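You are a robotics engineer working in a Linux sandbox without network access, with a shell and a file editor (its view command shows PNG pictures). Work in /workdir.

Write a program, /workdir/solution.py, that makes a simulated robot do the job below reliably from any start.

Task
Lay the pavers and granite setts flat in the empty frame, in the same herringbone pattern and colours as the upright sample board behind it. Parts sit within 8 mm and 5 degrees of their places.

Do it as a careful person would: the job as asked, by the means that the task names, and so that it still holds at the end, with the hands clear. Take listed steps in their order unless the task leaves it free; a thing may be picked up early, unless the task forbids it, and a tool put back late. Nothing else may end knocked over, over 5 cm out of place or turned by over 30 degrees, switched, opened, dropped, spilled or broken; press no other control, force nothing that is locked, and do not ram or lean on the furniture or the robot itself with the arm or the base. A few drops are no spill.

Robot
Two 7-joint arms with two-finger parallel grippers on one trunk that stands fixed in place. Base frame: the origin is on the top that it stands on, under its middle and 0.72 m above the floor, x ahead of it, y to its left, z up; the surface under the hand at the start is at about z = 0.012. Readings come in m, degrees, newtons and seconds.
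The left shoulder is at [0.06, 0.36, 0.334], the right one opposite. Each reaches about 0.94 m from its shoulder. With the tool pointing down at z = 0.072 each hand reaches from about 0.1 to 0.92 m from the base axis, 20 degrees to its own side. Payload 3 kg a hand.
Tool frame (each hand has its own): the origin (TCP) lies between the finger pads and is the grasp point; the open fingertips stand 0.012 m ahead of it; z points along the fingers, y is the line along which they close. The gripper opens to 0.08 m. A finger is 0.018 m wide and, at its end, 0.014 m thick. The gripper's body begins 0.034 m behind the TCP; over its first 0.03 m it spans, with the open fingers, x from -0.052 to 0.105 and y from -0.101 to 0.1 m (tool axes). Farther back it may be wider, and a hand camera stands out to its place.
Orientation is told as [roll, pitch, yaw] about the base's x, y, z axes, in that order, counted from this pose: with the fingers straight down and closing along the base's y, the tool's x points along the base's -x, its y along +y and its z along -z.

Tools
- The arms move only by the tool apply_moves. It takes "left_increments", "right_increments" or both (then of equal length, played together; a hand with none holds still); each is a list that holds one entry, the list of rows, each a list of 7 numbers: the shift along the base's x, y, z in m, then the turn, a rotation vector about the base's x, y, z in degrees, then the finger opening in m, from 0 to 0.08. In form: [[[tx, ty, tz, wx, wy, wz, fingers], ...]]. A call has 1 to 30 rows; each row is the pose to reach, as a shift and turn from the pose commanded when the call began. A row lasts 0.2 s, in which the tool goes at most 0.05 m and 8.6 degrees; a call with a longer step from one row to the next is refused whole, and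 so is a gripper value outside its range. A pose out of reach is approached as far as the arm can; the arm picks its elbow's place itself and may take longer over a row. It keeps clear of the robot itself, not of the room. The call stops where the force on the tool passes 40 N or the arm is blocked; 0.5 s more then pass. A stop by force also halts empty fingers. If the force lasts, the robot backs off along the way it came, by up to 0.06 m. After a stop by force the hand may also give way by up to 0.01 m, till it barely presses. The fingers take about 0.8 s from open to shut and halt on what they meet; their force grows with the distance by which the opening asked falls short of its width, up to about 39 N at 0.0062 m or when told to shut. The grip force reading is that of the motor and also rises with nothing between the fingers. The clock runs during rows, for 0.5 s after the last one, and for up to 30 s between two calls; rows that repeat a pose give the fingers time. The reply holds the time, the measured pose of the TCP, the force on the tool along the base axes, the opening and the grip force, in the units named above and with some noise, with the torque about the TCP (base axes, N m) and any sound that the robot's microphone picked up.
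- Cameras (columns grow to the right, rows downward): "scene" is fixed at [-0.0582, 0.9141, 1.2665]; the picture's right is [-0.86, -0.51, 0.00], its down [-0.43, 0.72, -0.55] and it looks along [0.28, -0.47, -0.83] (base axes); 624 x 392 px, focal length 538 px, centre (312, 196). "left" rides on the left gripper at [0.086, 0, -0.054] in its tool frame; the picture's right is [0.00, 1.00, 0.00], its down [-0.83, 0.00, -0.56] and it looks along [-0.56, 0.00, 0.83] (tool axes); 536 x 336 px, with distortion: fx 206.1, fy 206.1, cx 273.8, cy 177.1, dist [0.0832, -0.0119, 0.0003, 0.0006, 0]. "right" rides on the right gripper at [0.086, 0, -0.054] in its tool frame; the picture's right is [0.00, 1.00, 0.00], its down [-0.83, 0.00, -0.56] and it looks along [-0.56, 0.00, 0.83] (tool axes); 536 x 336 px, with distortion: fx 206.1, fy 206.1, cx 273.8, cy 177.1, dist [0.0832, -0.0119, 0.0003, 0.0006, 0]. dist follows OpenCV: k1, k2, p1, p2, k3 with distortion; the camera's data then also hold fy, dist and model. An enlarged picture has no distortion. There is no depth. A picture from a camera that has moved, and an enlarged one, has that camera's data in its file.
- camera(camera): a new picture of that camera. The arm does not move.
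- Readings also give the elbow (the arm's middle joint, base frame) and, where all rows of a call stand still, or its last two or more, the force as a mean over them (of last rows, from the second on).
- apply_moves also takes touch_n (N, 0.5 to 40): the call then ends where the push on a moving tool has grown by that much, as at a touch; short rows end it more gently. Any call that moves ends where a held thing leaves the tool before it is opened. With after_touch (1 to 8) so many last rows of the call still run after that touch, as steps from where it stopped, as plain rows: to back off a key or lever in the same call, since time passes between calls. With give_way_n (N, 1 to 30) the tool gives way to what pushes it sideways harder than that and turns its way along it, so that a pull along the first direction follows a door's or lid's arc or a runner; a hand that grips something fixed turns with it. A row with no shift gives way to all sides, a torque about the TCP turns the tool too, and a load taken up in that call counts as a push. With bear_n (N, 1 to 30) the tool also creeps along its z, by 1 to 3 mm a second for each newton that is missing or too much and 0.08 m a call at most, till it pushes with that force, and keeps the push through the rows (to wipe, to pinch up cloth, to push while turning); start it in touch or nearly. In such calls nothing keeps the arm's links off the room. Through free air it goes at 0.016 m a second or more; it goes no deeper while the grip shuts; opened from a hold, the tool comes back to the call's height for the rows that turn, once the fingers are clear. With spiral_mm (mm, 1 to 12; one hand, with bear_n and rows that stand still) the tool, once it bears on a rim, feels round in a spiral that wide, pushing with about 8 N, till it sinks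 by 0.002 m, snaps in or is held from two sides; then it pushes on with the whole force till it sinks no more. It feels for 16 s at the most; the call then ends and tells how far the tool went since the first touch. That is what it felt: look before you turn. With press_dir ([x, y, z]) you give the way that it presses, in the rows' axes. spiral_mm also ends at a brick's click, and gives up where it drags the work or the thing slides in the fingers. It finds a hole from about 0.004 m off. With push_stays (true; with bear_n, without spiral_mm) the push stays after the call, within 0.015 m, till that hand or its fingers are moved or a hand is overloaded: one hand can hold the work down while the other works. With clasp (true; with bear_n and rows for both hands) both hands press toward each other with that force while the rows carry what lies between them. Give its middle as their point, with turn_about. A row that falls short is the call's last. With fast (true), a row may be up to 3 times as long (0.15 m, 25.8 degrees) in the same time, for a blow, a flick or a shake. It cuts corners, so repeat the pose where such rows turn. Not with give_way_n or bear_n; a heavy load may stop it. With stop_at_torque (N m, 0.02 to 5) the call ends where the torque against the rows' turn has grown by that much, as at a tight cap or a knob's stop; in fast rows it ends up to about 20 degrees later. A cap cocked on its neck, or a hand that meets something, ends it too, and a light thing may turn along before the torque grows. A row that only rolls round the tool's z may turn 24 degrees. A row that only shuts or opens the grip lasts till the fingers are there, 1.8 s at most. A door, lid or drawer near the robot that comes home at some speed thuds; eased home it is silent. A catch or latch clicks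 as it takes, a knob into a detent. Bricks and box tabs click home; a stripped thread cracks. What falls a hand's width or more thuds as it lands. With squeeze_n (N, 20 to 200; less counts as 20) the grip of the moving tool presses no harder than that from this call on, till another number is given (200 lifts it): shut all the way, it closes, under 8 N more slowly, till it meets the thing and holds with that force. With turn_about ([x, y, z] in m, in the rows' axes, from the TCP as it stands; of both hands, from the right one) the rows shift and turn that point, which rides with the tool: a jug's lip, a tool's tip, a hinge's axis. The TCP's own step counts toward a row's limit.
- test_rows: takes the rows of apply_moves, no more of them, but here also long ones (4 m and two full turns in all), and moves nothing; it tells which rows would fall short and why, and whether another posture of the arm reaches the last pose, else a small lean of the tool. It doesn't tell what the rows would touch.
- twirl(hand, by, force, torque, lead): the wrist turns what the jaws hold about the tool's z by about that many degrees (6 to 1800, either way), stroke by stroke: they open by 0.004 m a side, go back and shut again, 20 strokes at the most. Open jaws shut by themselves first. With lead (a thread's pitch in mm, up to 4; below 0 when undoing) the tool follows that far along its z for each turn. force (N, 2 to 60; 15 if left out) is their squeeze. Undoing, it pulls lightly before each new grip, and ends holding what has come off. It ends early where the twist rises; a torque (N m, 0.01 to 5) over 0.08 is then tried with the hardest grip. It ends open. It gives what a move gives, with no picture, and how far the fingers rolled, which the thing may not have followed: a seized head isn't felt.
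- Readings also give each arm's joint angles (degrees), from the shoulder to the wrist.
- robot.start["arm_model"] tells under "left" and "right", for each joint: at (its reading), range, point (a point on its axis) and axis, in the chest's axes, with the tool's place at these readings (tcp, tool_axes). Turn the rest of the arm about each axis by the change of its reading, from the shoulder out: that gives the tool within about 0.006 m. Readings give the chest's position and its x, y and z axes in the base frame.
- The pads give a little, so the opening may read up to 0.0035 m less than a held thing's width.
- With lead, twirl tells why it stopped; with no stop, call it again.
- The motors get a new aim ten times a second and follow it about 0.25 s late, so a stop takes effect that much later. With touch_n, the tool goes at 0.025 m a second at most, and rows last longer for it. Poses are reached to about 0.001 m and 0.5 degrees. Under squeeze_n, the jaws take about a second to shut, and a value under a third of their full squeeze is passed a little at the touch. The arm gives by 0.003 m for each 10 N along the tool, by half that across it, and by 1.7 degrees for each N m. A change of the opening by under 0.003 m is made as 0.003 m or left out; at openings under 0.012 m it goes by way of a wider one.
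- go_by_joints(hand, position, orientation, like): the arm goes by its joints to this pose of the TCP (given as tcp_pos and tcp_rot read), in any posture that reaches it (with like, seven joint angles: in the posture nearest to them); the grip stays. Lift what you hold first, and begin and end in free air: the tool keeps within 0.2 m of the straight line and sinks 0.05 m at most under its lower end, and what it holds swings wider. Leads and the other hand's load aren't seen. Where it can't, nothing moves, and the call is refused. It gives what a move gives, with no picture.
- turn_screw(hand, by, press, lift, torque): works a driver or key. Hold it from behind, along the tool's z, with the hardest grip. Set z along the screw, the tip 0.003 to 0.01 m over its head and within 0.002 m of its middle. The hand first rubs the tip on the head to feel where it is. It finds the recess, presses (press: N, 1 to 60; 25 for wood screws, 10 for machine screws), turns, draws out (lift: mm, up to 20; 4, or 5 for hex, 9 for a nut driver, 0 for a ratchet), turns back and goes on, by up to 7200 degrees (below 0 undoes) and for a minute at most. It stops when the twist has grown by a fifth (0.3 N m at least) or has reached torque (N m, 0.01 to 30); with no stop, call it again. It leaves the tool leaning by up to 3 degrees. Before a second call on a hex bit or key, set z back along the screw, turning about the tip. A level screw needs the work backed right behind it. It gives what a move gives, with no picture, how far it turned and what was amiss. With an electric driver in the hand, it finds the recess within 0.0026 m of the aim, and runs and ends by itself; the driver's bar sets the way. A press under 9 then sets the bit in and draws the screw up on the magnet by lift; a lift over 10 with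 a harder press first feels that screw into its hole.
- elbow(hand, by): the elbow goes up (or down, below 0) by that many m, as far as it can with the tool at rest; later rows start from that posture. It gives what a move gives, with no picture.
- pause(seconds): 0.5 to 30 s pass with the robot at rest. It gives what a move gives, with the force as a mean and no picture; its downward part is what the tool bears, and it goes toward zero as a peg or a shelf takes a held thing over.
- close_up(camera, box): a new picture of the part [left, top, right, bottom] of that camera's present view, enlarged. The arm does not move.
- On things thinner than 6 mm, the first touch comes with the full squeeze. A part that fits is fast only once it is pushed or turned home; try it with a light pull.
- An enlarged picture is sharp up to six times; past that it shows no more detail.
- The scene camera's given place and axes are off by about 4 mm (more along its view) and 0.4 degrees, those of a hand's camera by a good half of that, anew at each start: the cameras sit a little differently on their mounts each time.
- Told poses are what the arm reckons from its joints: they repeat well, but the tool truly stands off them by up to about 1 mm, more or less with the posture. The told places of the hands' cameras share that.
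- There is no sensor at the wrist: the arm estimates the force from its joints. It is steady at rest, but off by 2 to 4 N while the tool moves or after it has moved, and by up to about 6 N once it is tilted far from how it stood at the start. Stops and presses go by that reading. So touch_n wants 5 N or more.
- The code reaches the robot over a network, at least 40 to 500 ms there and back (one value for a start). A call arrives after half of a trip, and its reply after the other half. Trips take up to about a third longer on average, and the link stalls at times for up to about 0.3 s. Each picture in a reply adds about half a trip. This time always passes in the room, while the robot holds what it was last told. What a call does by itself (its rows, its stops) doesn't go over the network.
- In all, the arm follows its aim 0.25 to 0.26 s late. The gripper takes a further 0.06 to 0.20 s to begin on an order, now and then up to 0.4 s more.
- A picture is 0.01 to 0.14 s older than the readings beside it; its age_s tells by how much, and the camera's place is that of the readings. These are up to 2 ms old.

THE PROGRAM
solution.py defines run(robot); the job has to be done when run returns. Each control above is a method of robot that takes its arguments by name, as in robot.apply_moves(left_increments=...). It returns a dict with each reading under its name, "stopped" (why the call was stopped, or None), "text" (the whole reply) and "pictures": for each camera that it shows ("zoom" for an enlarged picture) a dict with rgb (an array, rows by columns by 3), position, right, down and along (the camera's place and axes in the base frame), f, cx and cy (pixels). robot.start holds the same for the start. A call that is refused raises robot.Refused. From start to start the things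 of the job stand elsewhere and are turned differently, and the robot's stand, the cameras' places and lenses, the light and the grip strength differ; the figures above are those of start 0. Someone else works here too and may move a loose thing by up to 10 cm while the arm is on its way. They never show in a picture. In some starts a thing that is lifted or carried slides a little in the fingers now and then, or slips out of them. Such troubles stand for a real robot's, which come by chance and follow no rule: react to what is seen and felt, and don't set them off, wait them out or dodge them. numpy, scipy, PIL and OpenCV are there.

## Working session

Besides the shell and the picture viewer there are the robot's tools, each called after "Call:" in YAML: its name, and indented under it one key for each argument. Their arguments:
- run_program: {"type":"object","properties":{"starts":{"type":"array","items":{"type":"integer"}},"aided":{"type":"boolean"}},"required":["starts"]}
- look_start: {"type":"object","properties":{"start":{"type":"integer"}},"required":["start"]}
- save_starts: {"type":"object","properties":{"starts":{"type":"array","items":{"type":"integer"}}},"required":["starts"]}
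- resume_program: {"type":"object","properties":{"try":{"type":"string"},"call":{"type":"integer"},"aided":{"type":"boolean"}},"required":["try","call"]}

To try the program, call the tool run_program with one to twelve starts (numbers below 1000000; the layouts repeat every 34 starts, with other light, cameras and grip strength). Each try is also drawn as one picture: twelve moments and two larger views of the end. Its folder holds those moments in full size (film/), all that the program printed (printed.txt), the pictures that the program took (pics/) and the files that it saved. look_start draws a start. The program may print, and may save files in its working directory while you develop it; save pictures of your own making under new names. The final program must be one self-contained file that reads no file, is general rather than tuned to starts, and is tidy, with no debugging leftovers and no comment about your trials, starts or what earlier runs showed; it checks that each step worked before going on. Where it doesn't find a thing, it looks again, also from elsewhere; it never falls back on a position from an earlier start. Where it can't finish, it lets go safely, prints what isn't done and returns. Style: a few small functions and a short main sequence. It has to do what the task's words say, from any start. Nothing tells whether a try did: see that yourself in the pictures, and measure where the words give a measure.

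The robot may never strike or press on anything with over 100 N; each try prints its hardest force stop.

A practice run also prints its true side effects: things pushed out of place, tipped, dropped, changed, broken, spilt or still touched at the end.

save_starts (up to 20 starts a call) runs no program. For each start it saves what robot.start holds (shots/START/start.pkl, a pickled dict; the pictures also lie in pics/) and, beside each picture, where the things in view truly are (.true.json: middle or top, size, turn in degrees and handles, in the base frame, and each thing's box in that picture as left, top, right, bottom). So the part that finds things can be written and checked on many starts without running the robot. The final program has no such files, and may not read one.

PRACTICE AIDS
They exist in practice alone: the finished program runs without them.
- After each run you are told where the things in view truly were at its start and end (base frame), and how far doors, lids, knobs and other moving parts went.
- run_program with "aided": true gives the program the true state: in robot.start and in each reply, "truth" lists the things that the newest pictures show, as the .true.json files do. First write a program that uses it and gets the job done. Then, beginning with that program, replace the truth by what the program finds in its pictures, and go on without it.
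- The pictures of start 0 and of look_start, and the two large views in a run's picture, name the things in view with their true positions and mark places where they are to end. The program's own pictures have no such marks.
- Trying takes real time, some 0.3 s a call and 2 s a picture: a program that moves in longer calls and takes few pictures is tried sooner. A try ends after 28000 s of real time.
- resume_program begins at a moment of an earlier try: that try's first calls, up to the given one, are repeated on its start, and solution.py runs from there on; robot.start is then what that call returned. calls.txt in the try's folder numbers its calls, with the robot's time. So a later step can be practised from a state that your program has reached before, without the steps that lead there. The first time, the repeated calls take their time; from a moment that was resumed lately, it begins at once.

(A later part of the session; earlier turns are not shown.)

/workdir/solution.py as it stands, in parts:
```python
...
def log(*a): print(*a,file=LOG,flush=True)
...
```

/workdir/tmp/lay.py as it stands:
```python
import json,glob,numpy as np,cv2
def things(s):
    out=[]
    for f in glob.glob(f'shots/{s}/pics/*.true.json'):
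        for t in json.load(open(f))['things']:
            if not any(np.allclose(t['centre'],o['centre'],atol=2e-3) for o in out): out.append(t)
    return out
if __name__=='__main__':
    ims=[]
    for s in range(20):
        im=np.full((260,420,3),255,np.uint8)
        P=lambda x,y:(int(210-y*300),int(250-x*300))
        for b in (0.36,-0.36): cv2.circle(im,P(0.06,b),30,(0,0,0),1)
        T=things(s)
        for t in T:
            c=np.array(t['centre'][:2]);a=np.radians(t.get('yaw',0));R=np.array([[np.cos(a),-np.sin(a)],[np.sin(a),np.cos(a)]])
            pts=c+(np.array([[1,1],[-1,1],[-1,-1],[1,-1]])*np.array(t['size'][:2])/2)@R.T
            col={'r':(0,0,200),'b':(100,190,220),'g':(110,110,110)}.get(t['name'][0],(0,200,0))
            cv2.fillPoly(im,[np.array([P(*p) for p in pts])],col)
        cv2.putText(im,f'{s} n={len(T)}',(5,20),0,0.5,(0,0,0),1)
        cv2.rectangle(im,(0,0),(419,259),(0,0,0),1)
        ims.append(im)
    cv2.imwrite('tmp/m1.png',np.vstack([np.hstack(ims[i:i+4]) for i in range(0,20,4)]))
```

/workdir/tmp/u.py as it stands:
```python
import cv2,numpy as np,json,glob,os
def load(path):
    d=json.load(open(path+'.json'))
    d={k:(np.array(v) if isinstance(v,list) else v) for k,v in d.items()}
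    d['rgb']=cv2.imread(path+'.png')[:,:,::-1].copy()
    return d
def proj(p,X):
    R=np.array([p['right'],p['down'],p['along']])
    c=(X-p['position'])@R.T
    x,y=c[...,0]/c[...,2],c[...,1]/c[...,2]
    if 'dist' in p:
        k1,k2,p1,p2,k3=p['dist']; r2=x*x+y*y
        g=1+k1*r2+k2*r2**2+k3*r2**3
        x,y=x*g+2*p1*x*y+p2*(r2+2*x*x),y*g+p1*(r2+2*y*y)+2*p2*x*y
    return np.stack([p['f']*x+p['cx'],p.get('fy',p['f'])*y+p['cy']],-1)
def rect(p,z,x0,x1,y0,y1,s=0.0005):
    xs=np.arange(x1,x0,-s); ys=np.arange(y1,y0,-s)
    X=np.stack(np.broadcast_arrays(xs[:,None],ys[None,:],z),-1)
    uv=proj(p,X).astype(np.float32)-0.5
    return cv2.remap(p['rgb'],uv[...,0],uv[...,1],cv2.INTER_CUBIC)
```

Call:
run_program:
  starts: [0]

```text
start 0: the program ran to its end; ended at 90 s after 869 calls; force stops 0; side effects: none; picture: runs/006_start0/film.png
truly, at the start (base frame, m): granite sett middle [0.221, 0.184, 0.015], turned 72.0 degrees; beige paver middle [0.586, -0.324, 0.015], turned -10.0 degrees; beige paver middle [0.595, -0.106, 0.015], turned 25.0 degrees; granite sett middle [0.254, 0.102, 0.015], turned -92.0 degrees; red paver middle [0.415, 0.505, 0.015], turned 1.0 degrees; red paver middle [0.639, 0.537, 0.015], turned -15.0 degrees; red paver middle [0.347, 0.405, 0.015], turned 30.0 degrees; red paver middle [0.451, -0.104, 0.015], turned -2.0 degrees; granite sett middle [0.199, 0.262, 0.015], turned -104.0 degrees; beige paver middle [0.375, 0.606, 0.015], turned -37.0 degrees; beige paver middle [0.557, 0.41, 0.015], turned 47.0 degrees; beige paver middle [0.586, -0.219, 0.015], turned -18.0 degrees; granite sett middle [0.235, 0.401, 0.015], turned -74.0 degrees; red paver middle [0.422, -0.29, 0.015], turned -7.0 degrees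; red paver middle [0.299, -0.137, 0.015], turned -26.0 degrees; granite sett middle [0.25, -0.05, 0.015], turned -90.0 degrees
truly, at the end (base frame, m): granite sett middle [0.221, 0.184, 0.015], turned 72.0 degrees; beige paver middle [0.586, -0.324, 0.015], turned -10.0 degrees; beige paver middle [0.595, -0.106, 0.015], turned 25.0 degrees; granite sett middle [0.254, 0.102, 0.015], turned -92.0 degrees; red paver middle [0.415, 0.505, 0.015], turned 1.0 degrees; red paver middle [0.639, 0.537, 0.015], turned -15.0 degrees; red paver middle [0.347, 0.405, 0.015], turned 30.0 degrees; red paver middle [0.451, -0.104, 0.015], turned -2.0 degrees; granite sett middle [0.199, 0.262, 0.015], turned -104.0 degrees; beige paver middle [0.375, 0.606, 0.015], turned -37.0 degrees; beige paver middle [0.557, 0.41, 0.015], turned 47.0 degrees; beige paver middle [0.586, -0.219, 0.015], turned -18.0 degrees; granite sett middle [0.235, 0.401, 0.015], turned -74.0 degrees; red paver middle [0.422, -0.29, 0.015], turned -7.0 degrees; red paver middle [0.299, -0.137, 0.015], turned -26.0 degrees
```

```bash
cd /workdir && grep -v '^[0-9.]*$' runs/006_start0/log.txt; ls runs/006_start0/pics
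```

```text
[0.3599, 0.6, 0.35] [-13.2, -32.4, -22.9, 145.2, -13.2, 65.9, -27.5] None 4.8
[0.3597, -0.5999, 0.35] [-13.1, -32.4, -22.9, 145.1, -13.4, 66.0, -27.3] None 7.5
/workdir/runs/006_start0 0
0.163 15 g 0.179 0.248 left -221:... -131:... -41:... 49:...
0.163 15 g 0.179 0.248 right -131:... -41:... 49:... 139:Y..
0.164 15 g 0.224 0.352 left -220:... -130:... -40:... 50:...
0.164 15 g 0.224 0.352 right -130:... -40:..Y 50:... 140:...
0.167 17 g 0.134 0.21 left -209:... -119:... -29:..Y 61:...
0.167 17 g 0.134 0.21 right -119:... -29:..Y 61:... 151:...
0.17 0 g 0.199 0.262 left -194:... -104:... -14:..Y 76:...
0.17 0 g 0.199 0.262 right -104:... -14:..Y 76:... 166:Y..
0.178 3 g 0.232 0.316 left -197:... -107:... -17:..Y 73:...
0.178 3 g 0.232 0.316 right -107:... -17:..Y 73:... 163:Y..
0.18 0 g 0.235 0.401 left -164:... -74:... 16:..Y 106:...
0.18 0 g 0.235 0.401 right -74:... 16:... 106:... 196:...
0.18 1 g 0.24 0.361 left -191:... -101:... -11:..Y 79:...
0.18 1 g 0.24 0.361 right -101:... -11:..Y 79:... 169:...
0.185 18 g 0.178 0.217 left -185:... -95:..Y -5:..Y 85:...
0.185 18 g 0.178 0.217 right -95:... -5:YYY 85:Y.. 175:Y..
0.186 5 g 0.148 0.196 left -163:... -73:..Y 17:... 107:...
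0.186 5 g 0.148 0.196 right -73:..Y 17:... 107:Y.. 197:...
0.188 8 g 0.218 0.258 left -167:... -77:..Y 13:..Y 103:...
0.188 8 g 0.218 0.258 right -77:..Y 13:YYY 103:Y.. 193:...
0.19 4 g 0.232 0.28 left -175:... -85:..Y 5:..Y 95:...
0.19 4 g 0.232 0.28 right -85:... 5:.YY 95:... 185:...
0.19 12 g 0.231 0.278 left -177:... -87:..Y 3:..Y 93:...
0.19 12 g 0.231 0.278 right -87:... 3:.YY 93:... 183:...
0.198 10 g 0.256 0.333 left -171:... -81:... 9:..Y 99:...
0.198 10 g 0.256 0.333 right -81:... 9:.YY 99:... 189:...
0.198 17 g 0.216 0.238 left -193:... -103:..Y -13:..Y 77:...
0.198 17 g 0.216 0.238 right -103:... -13:.YY 77:Y.. 167:Y..
0.202 2 g 0.247 0.283 left -165:... -75:..Y 15:..Y 105:...
0.202 2 g 0.247 0.283 right -75:..Y 15:YYY 105:Y.. 195:...
0.207 9 g 0.172 0.186 left -194:... -104:..Y -14:..Y 76:...
0.207 9 g 0.172 0.186 right -104:... -14:YYY 76:YY. 166:Y..
0.21 11 g 0.182 0.189 left -175:... -85:.YY 5:..Y 95:...
0.21 11 g 0.182 0.189 right -85:..Y 5:YYY 95:Y.. 185:...
0.215 4 g 0.274 0.383 left -183:... -93:... -3:.YY 87:..Y
0.215 4 g 0.274 0.383 right -93:... -3:YY. 87:Y.. 177:Y..
0.217 1 g 0.223 0.216 left -204:... -114:..Y -24:.YY 66:...
0.217 1 g 0.223 0.216 right -114:... -24:YYY 66:YYY 156:Y..
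0.221 8 g 0.278 0.397 left -183:... -93:... -3:.YY 87:..Y
0.221 8 g 0.278 0.397 right -93:... -3:Y.. 87:Y.. 177:Y..
0.231 7 g 0.191 0.17 left -201:... -111:.YY -21:.YY 69:...
0.231 7 g 0.191 0.17 right -111:... -21:YYY 69:YYY 159:Y..
0.233 2 g 0.277 0.446 left -155:... -65:... 25:.YY 115:...
0.233 2 g 0.277 0.446 right -65:..Y 25:... 115:... 205:...
0.233 13 g 0.193 0.169 left -197:... -107:.YY -17:.YY 73:...
0.233 13 g 0.193 0.169 right -107:... -17:YYY 73:YYY 163:Y..
0.237 6 g 0.213 0.179 left -180:... -90:.YY 0:.YY 90:...
0.237 6 g 0.213 0.179 right -90:.YY 0:YYY 90:YY. 180:YY.
0.238 12 b 0.291 0.417 left -157:... -67:..Y 23:.YY 113:...
0.238 12 b 0.291 0.417 right -67:..Y 23:... 113:... 203:...
0.239 0 g 0.221 0.184 left -198:... -108:.YY -18:.YY 72:...
0.239 0 g 0.221 0.184 right -108:..Y -18:YYY 72:YYY 162:YY.
0.24 2 g 0.226 0.186 left -183:... -93:.YY -3:.YY 87:...
0.24 2 g 0.226 0.186 right -93:.YY -3:YYY 87:YYY 177:YY.
0.243 4 g 0.237 0.194 left -184:... -94:.YY -4:.YY 86:...
0.243 4 g 0.237 0.194 right -94:..Y -4:YYY 86:YYY 176:YY.
0.244 11 b 0.286 0.453 left -143:... -53:.YY 37:.YY 127:...
0.244 11 b 0.286 0.453 right -53:..Y 37:... 127:... 217:...
0.244 12 g 0.222 0.178 left -184:... -94:.YY -4:.YY 86:...
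0.244 12 g 0.222 0.178 right -94:.YY -4:YYY 86:YYY 176:YY.
0.245 14 g 0.295 0.292 left -191:... -101:.YY -11:.YY 79:..Y
0.245 14 g 0.295 0.292 right -101:... -11:YYY 79:YY. 169:YY.
0.246 18 g 0.266 0.225 left -192:... -102:.YY -12:.YY 78:...
0.246 18 g 0.266 0.225 right -102:... -12:YYY 78:YYY 168:YY.
0.247 10 g 0.233 0.184 left -177:... -87:.YY 3:.YY 93:...
0.247 10 g 0.233 0.184 right -87:.YY 3:YYY 93:YYY 183:...
0.247 19 r 0.287 -0.457 left -148:... -58:... 32:... 122:...
0.247 19 r 0.287 -0.457 right -58:.YY 32:.YY 122:... 212:...
0.252 14 g 0.214 0.161 left -171:... -81:.YY 9:.YY 99:...
0.252 14 g 0.214 0.161 right -81:.YY 9:YYY 99:YYY 189:...
0.257 19 g 0.153 0.12 left -199:... -109:YYY -19:YYY 71:Y..
0.257 19 g 0.153 0.12 right -109:... -19:YYY 71:YYY 161:YYY
000_left.json
000_left.png
000_right.json
000_right.png
000_scene.json
000_scene.png
006_scene.json
006_scene.png
```

```bash
cd /workdir
ls runs/005_start0/pics | grep zoom.png | tr '\n' ' '; python3 -c "
import cv2,glob,numpy as np
f=sorted(glob.glob('runs/005_start0/pics/*zoom.png'))
ims=[cv2.imread(f[i]) for i in (0,3,6,9,11,13)]
cv2.imwrite('tmp/m1.png',np.vstack([np.hstack(ims[i:i+3]) for i in (0,3)]))
im=cv2.imread('runs/006_start0/pics/006_scene.png');cv2.imwrite('tmp/m2.png',cv2.resize(im,None,fx=2,fy=2,interpolation=cv2.INTER_CUBIC))"
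```

```text
017_zoom.png 022_zoom.png 024_zoom.png 027_zoom.png 038_zoom.png 040_zoom.png 043_zoom.png 045_zoom.png 050_zoom.png 052_zoom.png 055_zoom.png 060_zoom.png 062_zoom.png 069_zoom.png 
```

View /workdir/tmp/m1.png

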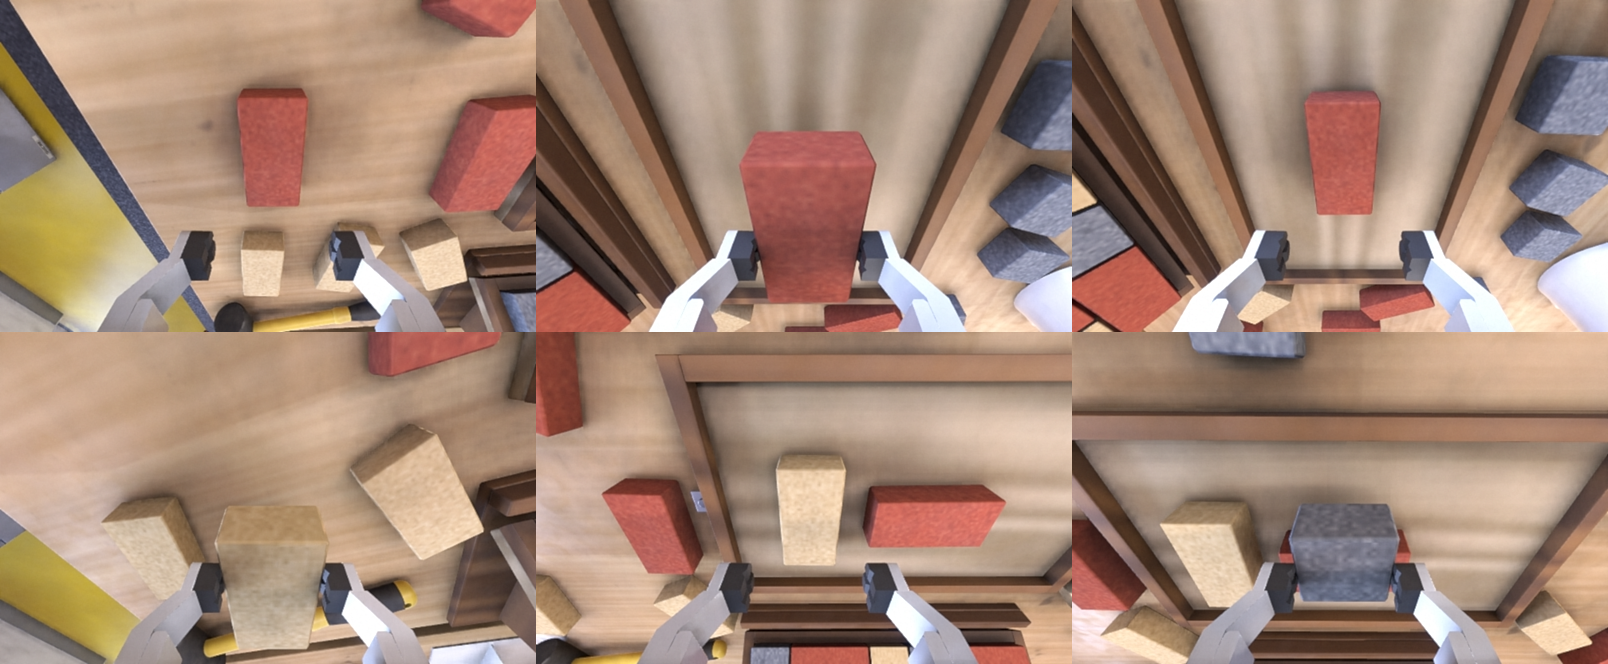

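View /workdir/tmp/m2.png

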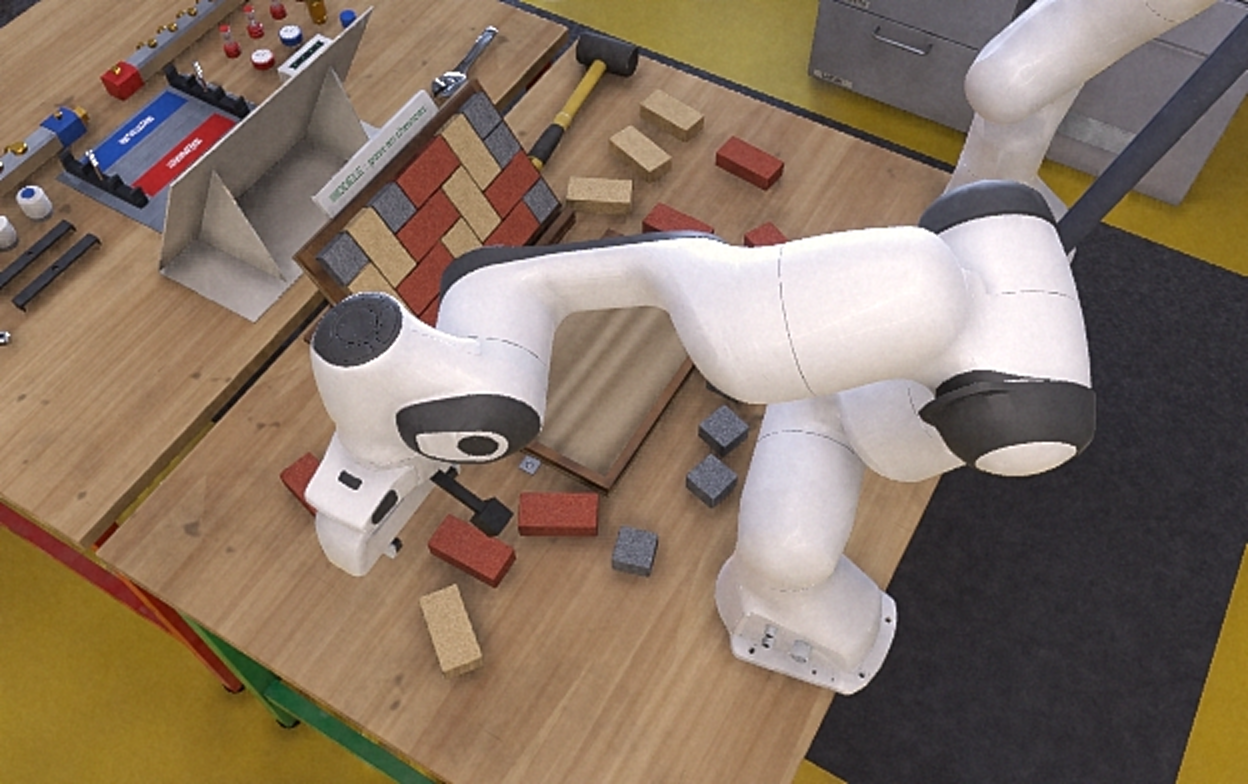

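```bash
cd /workdir && ls -la runs/005_start0 runs/005_start0/film | head -50; head -c 600 runs/005_start0/calls.txt; cat runs/005_start0/pics/017_zoom.json; cat runs/005_start0/log.txt | sed -n 12,40p | cut -c1-260
```

```text
runs/005_start0:
total 1908
drwxr-xr-x  4 agent agent    4096 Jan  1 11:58 .
drwxr-xr-x 18 agent agent    4096 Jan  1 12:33 ..
-rw-r--r--  1 agent agent    1215 Jan  1  1970 calls.txt
drwxr-xr-x  2 agent agent    4096 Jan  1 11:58 film
-rw-r--r--  1 agent agent 1915162 Jan  1  1970 film.png
-rw-r--r--  1 agent agent   11368 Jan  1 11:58 log.txt
drwxr-xr-x  2 agent agent    4096 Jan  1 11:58 pics
-rw-r--r--  1 agent agent       0 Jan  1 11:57 printed.txt
-rw-r--r--  1 agent agent    3823 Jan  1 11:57 solution.py

runs/005_start0/film:
total 3868
drwxr-xr-x 2 agent agent   4096 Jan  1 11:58 .
drwxr-xr-x 4 agent agent   4096 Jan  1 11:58 ..
-rw-r--r-- 1 agent agent 381634 Jan  1  1970 00_0s.png
-rw-r--r-- 1 agent agent 312028 Jan  1  1970 01_7s.png
-rw-r--r-- 1 agent agent 317434 Jan  1  1970 02_13s.png
-rw-r--r-- 1 agent agent 316785 Jan  1  1970 03_19s.png
-rw-r--r-- 1 agent agent 317436 Jan  1  1970 04_25s.png
-rw-r--r-- 1 agent agent 317627 Jan  1  1970 05_31s.png
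-rw-r--r-- 1 agent agent 318274 Jan  1  1970 06_36s.png
-rw-r--r-- 1 agent agent 318356 Jan  1  1970 07_43s.png
-rw-r--r-- 1 agent agent 318202 Jan  1  1970 08_48s.png
-rw-r--r-- 1 agent agent 317591 Jan  1  1970 09_56s.png
-rw-r--r-- 1 agent agent 317388 Jan  1  1970 10_62s.png
-rw-r--r-- 1 agent agent 375505 Jan  1  1970 11_62s.png
1 1.4 s apply_moves
2 3.0 s apply_moves
3 4.4 s go_by_joints
4 6.8 s go_by_joints
5 6.8 s test_rows
6 6.9 s test_rows
7 7.0 s test_rows
8 7.1 s test_rows
9 7.2 s test_rows
10 7.3 s test_rows
11 7.4 s test_rows
12 7.5 s test_rows
13 7.6 s test_rows
14 7.7 s test_rows
15 10.1 s apply_moves
16 10.2 s close_up
17 11.4 s apply_moves
18 12.9 s apply_moves
19 14.5 s apply_moves
20 14.6 s close_up
21 15.8 s apply_moves
22 15.9 s close_up
23 19.4 s apply_moves
24 19.4 s close_up
25 20.3 s apply_moves
26 21.1 s apply_moves
27 21.9 s apply_moves
28 22.7 s apply_moves
29 23.5 s apply_moves
30 24.3 s apply{"position": [0.3374, -0.2796, 0.1744], "right": [0.1211, 0.9927, 0.003], "down": [0.8211, -0.102, 0.5616], "along": [0.5577, -0.0654, -0.8275], "f": 213.0, "cx": 273.2, "cy": 174.3, "age_s": 0.107}right [0.235, 0.401, 0.034] 106 {'stopped': None, 'text': "right hand would fall short: row 22, 23, 24 (row 22: the arm would meet the robot's body; short by 0.025 m and 3.0 degrees; no clear posture reaches the last pose from here)", 'right hand would fall sh
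right [0.235, 0.401, 0.034] 16 {'stopped': None, 'text': "right hand would fall short: row 22, 23, 24 (row 22: the arm would meet the robot's body; short by 0.019 m and 0.0 degrees; no clear posture reaches the last pose from here)", 'right hand would fall sho
right [0.13, 0.0, 0.034] 0 {'stopped': None, 'text': 'right hand would fall short: row 9, 14, 16 (row 9: joint 2, 4 at its end (1 is at the shoulder); short by 0.029 m and 0.0 degrees; no clear posture reaches the last pose from here; it does with the tool tur
right [0.422, -0.29, 0.12] [0, 0, -7] 0.06 -> [ 0.  -0.2 -0.4] [0.1, 0.1, -7.0] 0.0601 0.1 [-1.3, -1.1, 1.7] None 10.1
right [0.422, -0.29, 0.052] [0, 0, -7] 0.06 -> [-0.7  0.2 -0.2] [0.1, 0.1, -7.0] 0.0601 0.0 [-0.4, 1.1, 0.1] None 11.4
right [0.422, -0.29, 0.034] [0, 0, -7] 0.06 -> [-0.4 -0.6 -0.5] [0.2, 0.0, -7.0] 0.0601 0.0 [-1.2, 0.5, 0.3] None 12.9
right [0.422, -0.29, 0.034] [0, 0, -7] 0.0 -> [-0.6 -0.6 -0.4] [0.2, 0.0, -7.0] 0.0499 38.9 [-1.6, -0.2, 0.7] None 14.5
right [0.422, -0.29, 0.095] [0, 0, -7] 0.0 -> [-0.1  0.  -0.3] [0.2, 0.1, -7.1] 0.0499 38.9 [-1.0, -0.4, -3.7] None 15.8
right [0.425, 0.15, 0.095] [0, 0, 90] 0.0 -> [ 0.1 -0.1 -0.2] [0.0, -0.2, 90.0] 0.0499 39.0 [-0.7, -0.6, -2.1] None 19.4
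right [0.4253, 0.1503, 0.095] [0, 0, 90.15] 0.0 -> [-0.1 -0.6  0. ] [0.0, -0.2, 89.9] 0.0499 39.1 [-0.7, -0.6, -2.1] None 20.3
right [0.4256, 0.15059999999999998, 0.095] [0, 0, 90.3] 0.0 -> [ 0.4 -0.3  0.3] [0.0, -0.2, 90.5] 0.0499 39.2 [-1.1, -0.8, -1.9] None 21.1
right [0.4259, 0.1509, 0.095] [0, 0, 90.45] 0.0 -> [ 0.  -0.6  0.2] [0.0, -0.2, 90.4] 0.0499 38.6 [-1.1, -0.9, -1.9] None 21.9
right [0.42619999999999997, 0.1512, 0.095] [0, 0, 90.6] 0.0 -> [0.1 0.5 0.5] [0.0, -0.2, 90.4] 0.0499 39.1 [-0.5, -0.9, -2.4] None 22.7
right [0.4259, 0.1509, 0.095] [0, 0, 90.45] 0.0 -> [-0.4  0.2  0. ] [0.0, -0.2, 90.4] 0.0499 39.0 [-0.1, 0.4, -2.7] None 23.5
right [0.4256, 0.15059999999999998, 0.095] [0, 0, 90.3] 0.0 -> [0.  0.6 0. ] [0.0, -0.2, 90.4] 0.0499 39.1 [-0.1, 0.4, -2.7] None 24.3
right [0.4253, 0.1503, 0.095] [0, 0, 90.15] 0.0 -> [ 0.  -0.2 -0.1] [0.0, -0.2, 90.4] 0.0499 39.1 [0.1, 0.8, -2.4] None 25.1
right [0.425, 0.15, 0.095] [0, 0, 90] 0.0 -> [ 0.1  0.3 -0.2] [0.0, -0.2, 89.9] 0.0499 39.7 [0.1, 0.9, -2.0] None 25.9
right [0.425, 0.15, 0.055] [0, 0, 90] 0.0 -> [ 0.6 -0.3 -0.2] [0.0, -0.2, 89.9] 0.0499 39.6 [-1.0, 0.5, -1.1] None 28.3
right [0.425, 0.15, 0.055] [0, 0, 90] 0.058 -> [ 0.7 -0.2  0. ] [0.0, -0.2, 89.9] 0.0577 0.0 [-0.6, -0.4, 0.4] None 29.5
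77
right_finger_force: 0.0
right_joint angles: [30.1, 40.9, 24.8, 108.0, -27.0, 36.8, -18.4]
right_elbow: [0.27, -0.1979, 0.5241]
right joints allow a turn about the tool's z of: [190.0, -210.0]
chest position: [-0.0001, -0.0002, 0.334]
chest axes: [[1.0, 0.0, 0.0], [0.0, 1.0, 0.0], [0.0, 0.0, 1.0]]
right [0.425, 0.15, 0.12] [0, 0, 90] 0.058 -> [0.  0.1 0. ] [0.0, -0.2, 89.9] 0.0577 0.0 [-0.5, 1.1, -0.2] None 30.8
[{'name': 'red paver', 'centre': [0.426, 0.15, 0.027], 'size': [0.102, 0.05, 0.03], 'yaw': 91.0, 'tilt': 0, 'foot_top_z': [0.012, 0.042]}]
right [np.float64(0.5622235870926211), np.float64(-0.2112745751406263), 0.12] [0, 0, -18] 0.06 -> [-0.5  0.1 -0.4] [-0.3, 0.1, -18.0] 0.0608 0.1 [-1.4, 1.1, 1.3] None 34.6
```

```bash
cd /workdir && cat tmp/a.py; cat runs/004_start0/solution.py; ls runs/004_start0
```

```text
from u import *
from vis import *
from scipy.optimize import minimize
np.set_printoptions(precision=4,suppress=True,linewidth=170)
MO={1:[0.82,-1.03,-0.57,1.19,-0.25,4.83],3:[-0.32,2.58,-0.01,0.93,3.88,-5.67],7:[-2.36,0.64,-2.35,0.63,-5.41,2.47],8:[-1.44,0.04,-1.,1.13,-4.66,3.04],5:[1.5,0.34,-1.91,1.51,-2.66,-4.9],0:[-0.87,0.23,-7.4,-0.09,-3.5,7.65],10:[-0.28,-0.03,-2.56,0.97,-1.32,1.6]}
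FY={1:.05,3:.05,7:.05,8:.15,5:0,0:.15,10:.05}
ids=["aabcdde","fggchii","fjkkhlm","njopplq"]
J=[]
for r in range(4):
  for c in range(7):
    for t in np.linspace(-.4,.4,8):
      if c<6 and ids[r][c]!=ids[r][c+1]: J.append([(r-1.5+t)*.052,(3-c-.5)*.052,0])
      if r<3 and ids[r][c]!=ids[r+1][c]: J.append([(r-1+0)*.052,(3-c+t)*.052,0])
J=np.array(J);ims=[]
for s in MO:
    f=sorted(glob.glob(f'runs/004_start{s}/pics/*zoom.png'))
    m=np.array(MO[s])*1e-3
    ps=[load(f[i][:-4]) for i in (3,2,7)];V=[View(p,m) for p in ps];I=[v.img.copy() for v in V]
    x=np.array([679,FY[s]*1e3,140,0,-55,0.,100])
    for sg in (3,1.5,.8):
        for v,i in zip(V,I): v.img=cv2.GaussianBlur(i,(0,0),sg)-cv2.GaussianBlur(i,(0,0),sg*2.5)
        c=lambda x:sum(np.nansum(v.sample(v.project(placed(np.r_[x[:3]/1e3,x[3:6]],J*x[6]/100))[None])[...,0]) for v in V)
        x=minimize(c,x,method='Nelder-Mead',options=dict(initial_simplex=np.vstack([x,x+np.eye(7)*sg]),maxfev=1500)).x
    print(s,x,c(x))
import numpy as np, time
from scipy.spatial.transform import Rotation as Rot

class A:
    def __init__(s,robot,hand):
        s.robot=robot;s.hand=hand;s.st=robot.start
        s.p=np.array(s.st[hand+'_tcp_pos']);s.R=Rot.from_euler('xyz',s.st[hand+'_tcp_rot'],degrees=True)
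    def move(s,pos,rpy,w,**kw):
        R1=Rot.from_euler('xyz',rpy,degrees=True)
        d=np.array(pos)-s.p; rv=(R1*s.R.inv()).as_rotvec(degrees=True)
        n=int(max(1,np.ceil(np.linalg.norm(d)/0.045),np.ceil(np.linalg.norm(rv)/8)))
        rows=[[*(d*min(1,(i+1)/n)),*(rv*min(1,(i+1)/n)),w] for i in range(n+2)]
        r=s.robot.apply_moves(**{s.hand+'_increments':[[[float(x) for x in q] for q in rows]]},**kw)
        s.p=np.array(pos,float);s.R=R1
        print(s.hand,pos,rpy,'->',r[s.hand+'_tcp_pos'],r[s.hand+'_tcp_rot'],r[s.hand+'_joint angles'],r['stopped'])
        return r
    def look(s):
        return s.robot.close_up(camera=s.hand,box=[0,0,536,336])

def run(robot):
    t0=time.time()
    L,R=A(robot,'left'),A(robot,'right')
    for a in (L,R):
        a.move([a.p[0]-0.03,a.p[1],0.37],[0,0,0],0.0)
    L.move([0.42,0.42,0.38],[0,15,0],0.0);L.look()
    R.move([0.42,-0.35,0.38],[0,15,0],0.0);R.look()
    for a,sg in ((R,-1),(L,1)):
        a.move([0.42,0.05,0.38],[0,15,0],0.0);a.look()
        a.move([0.45,0.05,0.30],[0,-20,0],0.0);a.look()
        a.move([0.36,0.05,0.20],[0,0,0],0.0);a.look()
        a.move([0.36,0.05,0.11],[0,0,0],0.0);a.look()
        a.move([0.42,0.05+sg*0.08,0.13],[0,0,-sg*90],0.0);a.look()
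        a.move([0.42,0.05+sg*0.10,0.24],[0,0,-sg*90],0.0);a.look()
        a.move([0.40,0.05-sg*0.08,0.20],[0,0,sg*50],0.0);a.look()
        a.move([0.42,0.42*sg,0.38],[0,0,0],0.0)
    print(time.time()-t0)
calls.txt
film
film.png
pics
printed.txt
solution.py
```

```bash
mkdir -p /workdir/dev && cd /workdir && cat > dev/p1_vision.py <<'E'
"""Lays pavers and setts in the frame, in the pattern of the sample board.

A pose is [x, y, z, roll, pitch, yaw] in metres and degrees. In a hand's own axes,
x points away from its camera, y along the line of the jaws and z up the fingers.
"""
import itertools

import cv2
import numpy as np
from scipy.ndimage import gaussian_filter1d
from scipy.optimize import least_squares, linear_sum_assignment
from scipy.spatial.transform import Rotation

LONG, WIDE, THICK = 0.102, 0.05, 0.03
SIZES = {"red": (LONG, WIDE, THICK), "beige": (LONG, WIDE, THICK), "grey": (WIDE, WIDE, THICK)}
GRID, CELL = (4, 7), 0.052
OPENING = np.multiply(GRID, CELL)
RIM, RIM_TOP, BED = 0.014, 0.026, 0.012
BEVEL = 0.0004
TIP = 0.012
FLAT = (0.01, 0.01, 0, 0, 0, 8)


# ---------------------------------------------------------------- geometry

def turn(pose):
    return Rotation.from_euler("xyz", pose[3:], degrees=True)


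def at(x=0.0, y=0.0, z=0.0, roll=0.0, pitch=0.0, yaw=0.0):
    return np.array([x, y, z, roll, pitch, yaw], float)


def placed(pose, points):
    return pose[:3] + points @ turn(pose).as_matrix().T


def local(pose, points):
    return (points - pose[:3]) @ turn(pose).as_matrix()


def compose(base, pose):
    return np.r_[placed(base, pose[:3]), (turn(base) * turn(pose)).as_euler("xyz", degrees=True)]


def relative(base, pose):
    return np.r_[local(base, pose[:3]), (turn(base).inv() * turn(pose)).as_euler("xyz", degrees=True)]


def lattice(*ticks):
    return np.array(list(itertools.product(*ticks)), float)


def pieces(middle, along, normal, shade=0):
    """Cuts an edge of the face with this normal into rows of start, end, normal and shade."""
    length = np.linalg.norm(along)
    ends = middle + np.outer(np.linspace(-1, 1, max(round(length / 0.025), 1) + 1), along) * (0.5 - 0.004 / length)
    return [[*a, *b, *normal, shade] for a, b in zip(ends, ends[1:])]


class Box:
    def __init__(self, kind, size, pose):
        self.kind, self.size, self.pose = kind, np.array(size, float), np.array(pose, float)

    def points(self, count=(5, 3, 2), share=1.0):
        return placed(self.pose, lattice(*(np.linspace(-0.5, 0.5, n) for n in count)) * self.size * share)

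    def distance(self, points):
        out = abs(local(self.pose, points)) - self.size / 2
        return np.linalg.norm(np.maximum(out, 0), axis=-1) + np.minimum(out.max(-1), 0)

    def hides(self, eye, points):
        eye, half = local(self.pose, eye), self.size / 2 - 0.001
        cuts = np.sort(np.array([-half - eye, half - eye])[:, None] / (local(self.pose, points) - eye + 1e-12), 0)
        enter, leave = cuts[0].max(-1), cuts[1].min(-1)
        return (enter < leave) & (enter < 1) & (leave > 0)

    def edges(self):
        sides, size = np.r_[np.eye(3), -np.eye(3)], self.size - 2 * BEVEL
        return np.array([row for normal in sides for side in sides if normal @ side == 0
                         for row in pieces((normal + side) * size / 2, np.cross(normal, side) * size, normal)])


class Frame:
    """The frame, with its pose on the table under the middle of the bed."""

    def __init__(self, pose):
        self.pose = pose

    def rims(self):
        x, y = (OPENING + RIM) / 2
        return [Box("rim", size, compose(self.pose, at(side * dx, side * dy, RIM_TOP / 2))) for side in (-1, 1)
                for dx, dy, size in ((x, 0, (RIM, 2 * y + RIM, RIM_TOP)), (0, y, (2 * x + RIM, RIM, RIM_TOP)))]

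    def edges(self):
        """The edges of the rim's walls, which are darker than the faces beside them."""
        up, rows = np.array([0, 0, 1.0]), []
        for out in np.array([[1, 0, 0], [0, 1, 0], [-1, 0, 0], [0, -1, 0]]):
            for grown, height, normal, side in ((0, BED + 0.0015, -out, -up), (0, RIM_TOP, -out, up),
                                                (2 * RIM, RIM_TOP, out, up)):
                size = np.r_[OPENING + grown, 0]
                rows += pieces(out * size / 2 + up * height, np.cross(normal, side) * size, normal, 1)
        return np.array(rows)


def fingers(hand, width, margin=0.0):
    """The boxes of the two finger ends and of the wider parts above them."""
    return [Box("finger", np.add(size, 2 * margin), compose(hand, at(0, side * (width / 2 + out), z)))
            for side in (-1, 1) for size, out, z in (((0.018, 0.014, 0.02), 0.007, -0.002),
                                                     ((0.022, 0.03, 0.04), 0.019, 0.028))]


# ---------------------------------------------------------------- seeing

class View:
    """A hand camera's picture as lightness, warmth and greenness relative to the wooden table."""

    def __init__(self, picture, mount, own):
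        self.mount, self.own = mount, own
        self.axes = np.array([picture[k] for k in ("right", "down", "along")], float)
        self.place = np.array(picture["position"], float)
        self.lens = np.array([[picture["f"], 0, picture["cx"] - 0.5], [0, picture["f"], picture["cy"] - 0.5], [0, 0, 1]])
        r, g, b = np.log(picture["rgb"].astype(np.float32) + 8).transpose(2, 0, 1)
        image = np.dstack([(r + g + b) / 3, r - b, 2 * g - r - b])
        wood = (image[..., 1] > 0.2) & (image[..., 1] < 0.7) & (abs(image[..., 2]) < 0.2)
        self.image = image - np.median(image[wood], axis=0)

    def eye(self):
        return self.place + self.mount[:3] @ self.axes

    def matrix(self):
        fix = Rotation.from_rotvec(self.mount[3:]).as_matrix()
        return self.lens @ fix @ np.c_[self.axes, -self.axes @ self.eye()]

    def project(self, points):
        matrix = self.matrix()
        rays = points @ matrix[:, :3].T + matrix[:, 3]
        return rays[..., :2] / np.maximum(rays[..., 2:], 1e-3)

    def sample(self, pixels):
        table = pixels.reshape(-1, pixels.shape[-2], 2).astype(np.float32)
        colours = cv2.remap(self.image, table, None, cv2.INTER_LINEAR, borderMode=cv2.BORDER_REPLICATE)
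        return colours.reshape(*pixels.shape[:-1], 3)

    def sees(self, points, blockers):
        pixels = self.project(points)
        clear = ((pixels > 4) & (pixels < np.subtract(self.image.shape[1::-1], 5))).all(-1)
        for box in [*self.own, *blockers]:
            clear &= ~box.hides(self.eye(), points)
        return clear


def looks_like(kind, colours):
    light, warm, green = np.moveaxis(colours, -1, 0)
    if kind == "red":
        return (green < -0.3) & (warm > 0.15)
    if kind == "grey":
        return (warm < -0.33) & (green < -0.04) & (abs(light + 0.05) < 0.45)
    if kind == "beige":
        return (light > -0.1) & (abs(warm + 0.05) < 0.15) & (abs(green - 0.07) < 0.08)
    return abs(warm) < 0.3


def rectangles(view, centre, reach, sizes, step=0.002):
    """Level rectangles of the given colours and sizes at the height of centre: (score, kind, pose), best first."""
    n, rim = int(reach / step) + 30, 30
    mean, slope = np.full(11, 1 / 11, np.float32), np.float32([-0.5, -0.5, 0, 0.5, 0.5])
    found = []
    for yaw in range(-45, 45, 5):
        axes = turn(at(yaw=yaw)).as_matrix()
        grid = np.c_[axes[:, :2] * step, centre - axes @ [n * step, n * step, 0]]
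        plan = cv2.warpPerspective(view.image, view.matrix() @ np.r_[grid, [[0, 0, 1]]], (2 * n + 1,) * 2,
                                   flags=cv2.WARP_INVERSE_MAP | cv2.INTER_LINEAR, borderMode=cv2.BORDER_REPLICATE)
        steps = [np.sqrt(cv2.sepFilter2D(plan, -1, *k) ** 2 @ np.float32([1, 1, 2])) for k in ((slope, mean), (mean, slope))]
        edges = [np.log((s + 0.005) / (s + 0.15)) for s in steps]
        for kind, size in sizes.items():
            tint = looks_like(kind, cv2.blur(plan, (3, 3))).astype(np.float32)
            for a, b in {(size[0], size[1]), (size[1], size[0])}:
                outline = [np.roll(edges[axis], (-round(side * across / step), -round(t * along / step)), (1 - axis, axis))
                           for axis, (across, along) in enumerate(((a, b), (b, a))) for side in (-0.5, 0.5)
                           for t in (np.arange(round(along / 0.025)) + 0.5) / round(along / 0.025) - 0.5]
                cover = cv2.blur(tint, (int(a / step - 3) | 1, int(b / step - 3) | 1))
                score = np.exp(np.mean(outline, 0)) * cover ** 2
                peaks = (score == cv2.dilate(score, np.ones((9, 9)))) & (score > 0.35)
                found += [(score[row, col], kind, at(*grid @ [col, row, 1], yaw=yaw + 90 * (a != size[0])))
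                          for row, col in np.argwhere(peaks[rim:-rim, rim:-rim]) + rim]
    best = []
    for candidate in sorted(found, key=lambda f: -f[0]):
        if all(np.linalg.norm((candidate[2] - other[2])[:3]) > 0.03 for other in best):
            best.append(candidate)
    return best


def trace(view, pose, edges, blockers, reach):
    """Seeks the visible edges in the picture. Gives their middles, normals and lines (nan if not found)."""
    a, b = placed(pose, edges[:, :3]), placed(pose, edges[:, 3:6])
    span = np.linalg.norm(view.eye() - a, axis=1)
    facing = (turn(pose).apply(edges[:, 6:9]) * (view.eye() - a)).sum(1) / span
    keep = (facing > 0.25) & view.sees(a, blockers) & view.sees(b, blockers)
    if not keep.any():
        return np.zeros((0, 3)), np.zeros((0, 2)), np.zeros(0)
    edges, a, b = edges[keep], view.project(a[keep]), view.project(b[keep])
    normal = (b - a) @ [[0, -1], [1, 0]] / np.linalg.norm(b - a, axis=1, keepdims=True)
    radius = np.clip(reach * view.lens[0, 0] / span[keep, None], 1.5, 12)
    offsets = np.arange(-16, 16.1, 0.5)
    strip = np.linspace(a, b, 16, axis=1)[:, :, None] + normal[:, None, None] * offsets[:, None]
    slope = gaussian_filter1d(view.sample(strip).mean(1), 1.6, axis=1, order=1)
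    power = np.where(slope[..., 0] * edges[:, 9:] > 0, 0, np.sqrt(slope ** 2 @ [4, 4, 8]))
    low, mid, high = power[:, :-2], power[:, 1:-1], power[:, 2:]
    shift = offsets[1:-1] + 0.25 * (high - low) / (2 * mid - high - low + 1e-9)
    rank = np.where((mid > low) & (mid >= high) & (abs(shift) < 1.5 * radius), mid * np.exp(-(shift / radius) ** 2), 0)
    shift = np.where(rank.max(1) > 0.015, shift[np.arange(len(rank)), rank.argmax(1)], np.nan)
    middles = (edges[:, :3] + edges[:, 3:6]) / 2
    return middles, normal, (view.project(placed(pose, middles)) * normal).sum(1) + shift


def fit(thing, views, spread, blockers=(), reaches=(0.005, 0.003, 0.002), edges=None, mount_spread=(0,) * 6):
    """Fits a thing's pose, and the camera's mount if asked, to the pictures. Gives the share of edges that agree."""
    spread = np.r_[spread, mount_spread]
    start, mount, free = thing.pose, views[0].mount.copy(), spread > 0
    edges = thing.edges() if edges is None else edges

    def misses(change):
        full = np.zeros(12)
        full[free] = change * spread[free]
        thing.pose = compose(start, full[:6])
        views[0].mount[:] = mount + full[6:]
        return np.concatenate([(view.project(placed(thing.pose, middles)) * normal).sum(1) - line
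                               for view, (middles, normal, line) in zip(views, traces)])

    change = np.zeros(free.sum())
    for reach in reaches:
        traces = [trace(view, thing.pose, edges, blockers, reach) for view in views]
        soft = 200 * reach
        change = least_squares(lambda c: np.r_[np.arcsinh(np.nan_to_num(misses(c)) / soft) * soft / 0.4, c],
                               change, loss="soft_l1", xtol=1e-3, ftol=1e-3).x
        agree = abs(misses(change)) < 1
    return agree.sum() / max(len(agree), 6)
E
cat > tmp/t1.py <<'E'
import sys; sys.path[:0]=['tmp','dev']
from u import load
from lay import things
from p1_vision import *
import glob,time
np.set_printoptions(precision=2,suppress=True,linewidth=170)
def hand_of(p):
    ax=np.array([p['right'],p['down'],p['along']])
    C=np.array([[0,1,0],[.83,0,.56],[.56,0,-.83]]);C/=np.linalg.norm(C,axis=1,keepdims=True)
    R=Rotation.from_matrix(ax.T@C)
    return np.r_[p['position']-R.apply([-.086,0,.054]),R.as_euler('xyz',degrees=True)]
def view(path,mount,w=0):
    p=load(path[:-4]);return View(p,mount,fingers(hand_of(p),w,0.004))
def calib(s,h,idx):
    f=sorted(glob.glob(f'runs/004_start{s}/pics/*zoom.png'))[2+7*h:9+7*h]
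    mount=np.zeros(6);V=[view(x,mount) for x in f]
    r=rectangles(V[0],np.array([.42,.05,.014]),0.3,{'bed':OPENING})
    fr=Frame(r[0][2]*[1,1,0,0,0,1]);fr.pose[5]=(fr.pose[5]+90)%180-90
    W=[V[i] for i in idx];e=fr.edges()
    ms=(.003,.003,.006,.006,.006,.006)
    q0=fit(fr,W,FLAT,fr.rims(),(0.012,0.006),e[e[:,2]<0.02],ms)
    q=fit(fr,W,FLAT,fr.rims(),(0.003,0.002,0.0015),None,ms)
    return fr,mount,V,(r[0][0],len(r),q0,q)
if __name__=='__main__':
  for idx in ([0,2,3,4,5,6],[0,3,4,5],[2,3,4]):
    print(idx)
    E=[]
    for s in range(12):
      for h in (0,1):
        t=time.time()
        fr,mount,V,q=calib(s,h,idx)
        e=np.r_[fr.pose[0]*1e3-425,(fr.pose[1]*1e3+25)%50-25,fr.pose[5]];E.append(e)
        if len(idx)==6: print(s,h,e,mount*1e3,np.array(q),round(time.time()-t,1))
    print(np.mean(E,0),np.std(E,0),abs(np.array(E)).max(0))
E
python3 tmp/t1.py
```

```text
[0, 2, 3, 4, 5, 6]
0 0 [ 0.29  0.49 -0.08] [ 0.3  -0.01 -6.69 -0.    0.12 -1.48] [ 0.7 13.   1.   1. ] 0.8
0 1 [ 0.65 -1.03 -0.34] [-1.67  0.86  3.45  1.14 -1.1  -3.87] [ 0.75 13.    1.    1.  ] 0.6
1 0 [-0.01  0.02  0.22] [ 0.59 -0.98  0.42  0.71 -0.18  5.11] [ 0.78 10.    1.    1.  ] 0.6
1 1 [-0.16  0.87  0.06] [ 1.61  1.28  0.11  0.5  -4.2  -2.06] [0.77 8.   1.   1.  ] 0.6
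2 0 [-0.05  0.18 -0.33] [ 0.23  1.09  2.32 -5.7   1.4  -5.04] [ 0.74 15.    1.    1.  ] 0.6
2 1 [ 0.83  0.43 -0.18] [ 2.    0.36  0.05 -0.4   0.34 -5.42] [ 0.75 11.    0.95  0.99] 0.6
3 0 [ 0.07 -0.88 -0.35] [-0.34  3.15  0.53 -0.62  4.79 -4.26] [ 0.81 11.    1.    1.  ] 0.6
3 1 [-0.09  0.5   0.08] [ 1.24 -1.05 -3.6  -2.79  1.57  2.41] [0.76 7.   1.   1.  ] 0.6
4 0 [ 0.04 -0.43 -0.4 ] [-0.   -1.14  1.36 -1.24  1.4  -9.65] [ 0.72 15.    1.    1.  ] 0.6
4 1 [ 1.95  0.85 -0.03] [-2.    1.01  2.7  -3.59 -3.57 -5.38] [ 0.73 11.    1.    0.99] 0.6
5 0 [ 0.09 -0.99  0.15] [ 0.63  1.19 -0.49 -0.36 -4.12 -1.92] [ 0.78 17.    1.    1.  ] 0.6
5 1 [ 0.48 -0.45  0.47] [-2.62 -0.99  1.48 -2.97 -3.13  7.24] [0.76 6.   1.   1.  ] 0.6
6 0 [-0.13 -0.07  0.33] [ 0.24  0.62  0.05 -0.16 -0.12  2.88] [ 0.69 11.    0.96  0.95] 0.6
6 1 [-1.   -0.12  0.5 ] [ 0.62 -1.29 -0.59  3.11  1.49  4.38] [ 0.75 15.    0.98  1.  ] 0.6
7 0 [-0.08 -0.15  0.04] [-2.2   1.2  -1.73 -0.44 -3.86  0.9 ] [ 0.81 11.    1.    1.  ] 0.6
7 1 [ 0.7  -0.37 -0.14] [ 0.04  1.32  1.72  0.32  4.56 -0.98] [0.8 8.  1.  1. ] 0.6
8 0 [ 0.48  0.53 -0.1 ] [-0.58 -0.69 -0.11  1.79 -1.7  -1.13] [ 0.79 15.    1.    1.  ] 0.6
8 1 [ 1.6  -1.08 -0.54] [ 1.2   1.31  0.74 -5.31 10.47 -1.81] [0.72 9.   0.98 0.99] 0.6
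9 0 [-0.98  0.23 -0.19] [-0.58  3.12  3.09  0.61  0.46  1.17] [0.79 5.   1.   1.  ] 0.6
9 1 [0.63 0.09 0.49] [-1.7   0.43 -8.07  0.08 -5.85 -2.25] [0.72 7.   1.   1.  ] 0.6
10 0 [ 0.35  0.01 -0.01] [-0.64 -0.14 -2.17  1.02 -1.86  1.25] [0.73 8.   1.   1.  ] 0.7
10 1 [ 0.72 -0.81  0.01] [-0.03  1.15  1.89 -0.22  2.61 -1.12] [ 0.75 12.    1.    1.  ] 0.6
11 0 [ 0.02 -0.18 -0.3 ] [ 3.   -0.47 -4.21 -2.14  2.28 -4.44] [0.71 6.   1.   1.  ] 0.6
11 1 [ 1.5   0.52 -0.11] [ 1.18  1.01  4.66  0.65  3.27 -1.03] [ 0.77 13.    1.    1.  ] 0.6
[ 0.33 -0.08 -0.03] [0.68 0.57 0.28] [1.95 1.08 0.54]
[0, 3, 4, 5]
[ 0.99 -0.14 -0.03] [1.09 1.22 0.32] [3.1  3.44 0.59]
[2, 3, 4]
[-0.01  0.06  0.01] [1.26 1.06 0.15] [3.07 2.21 0.41]
```

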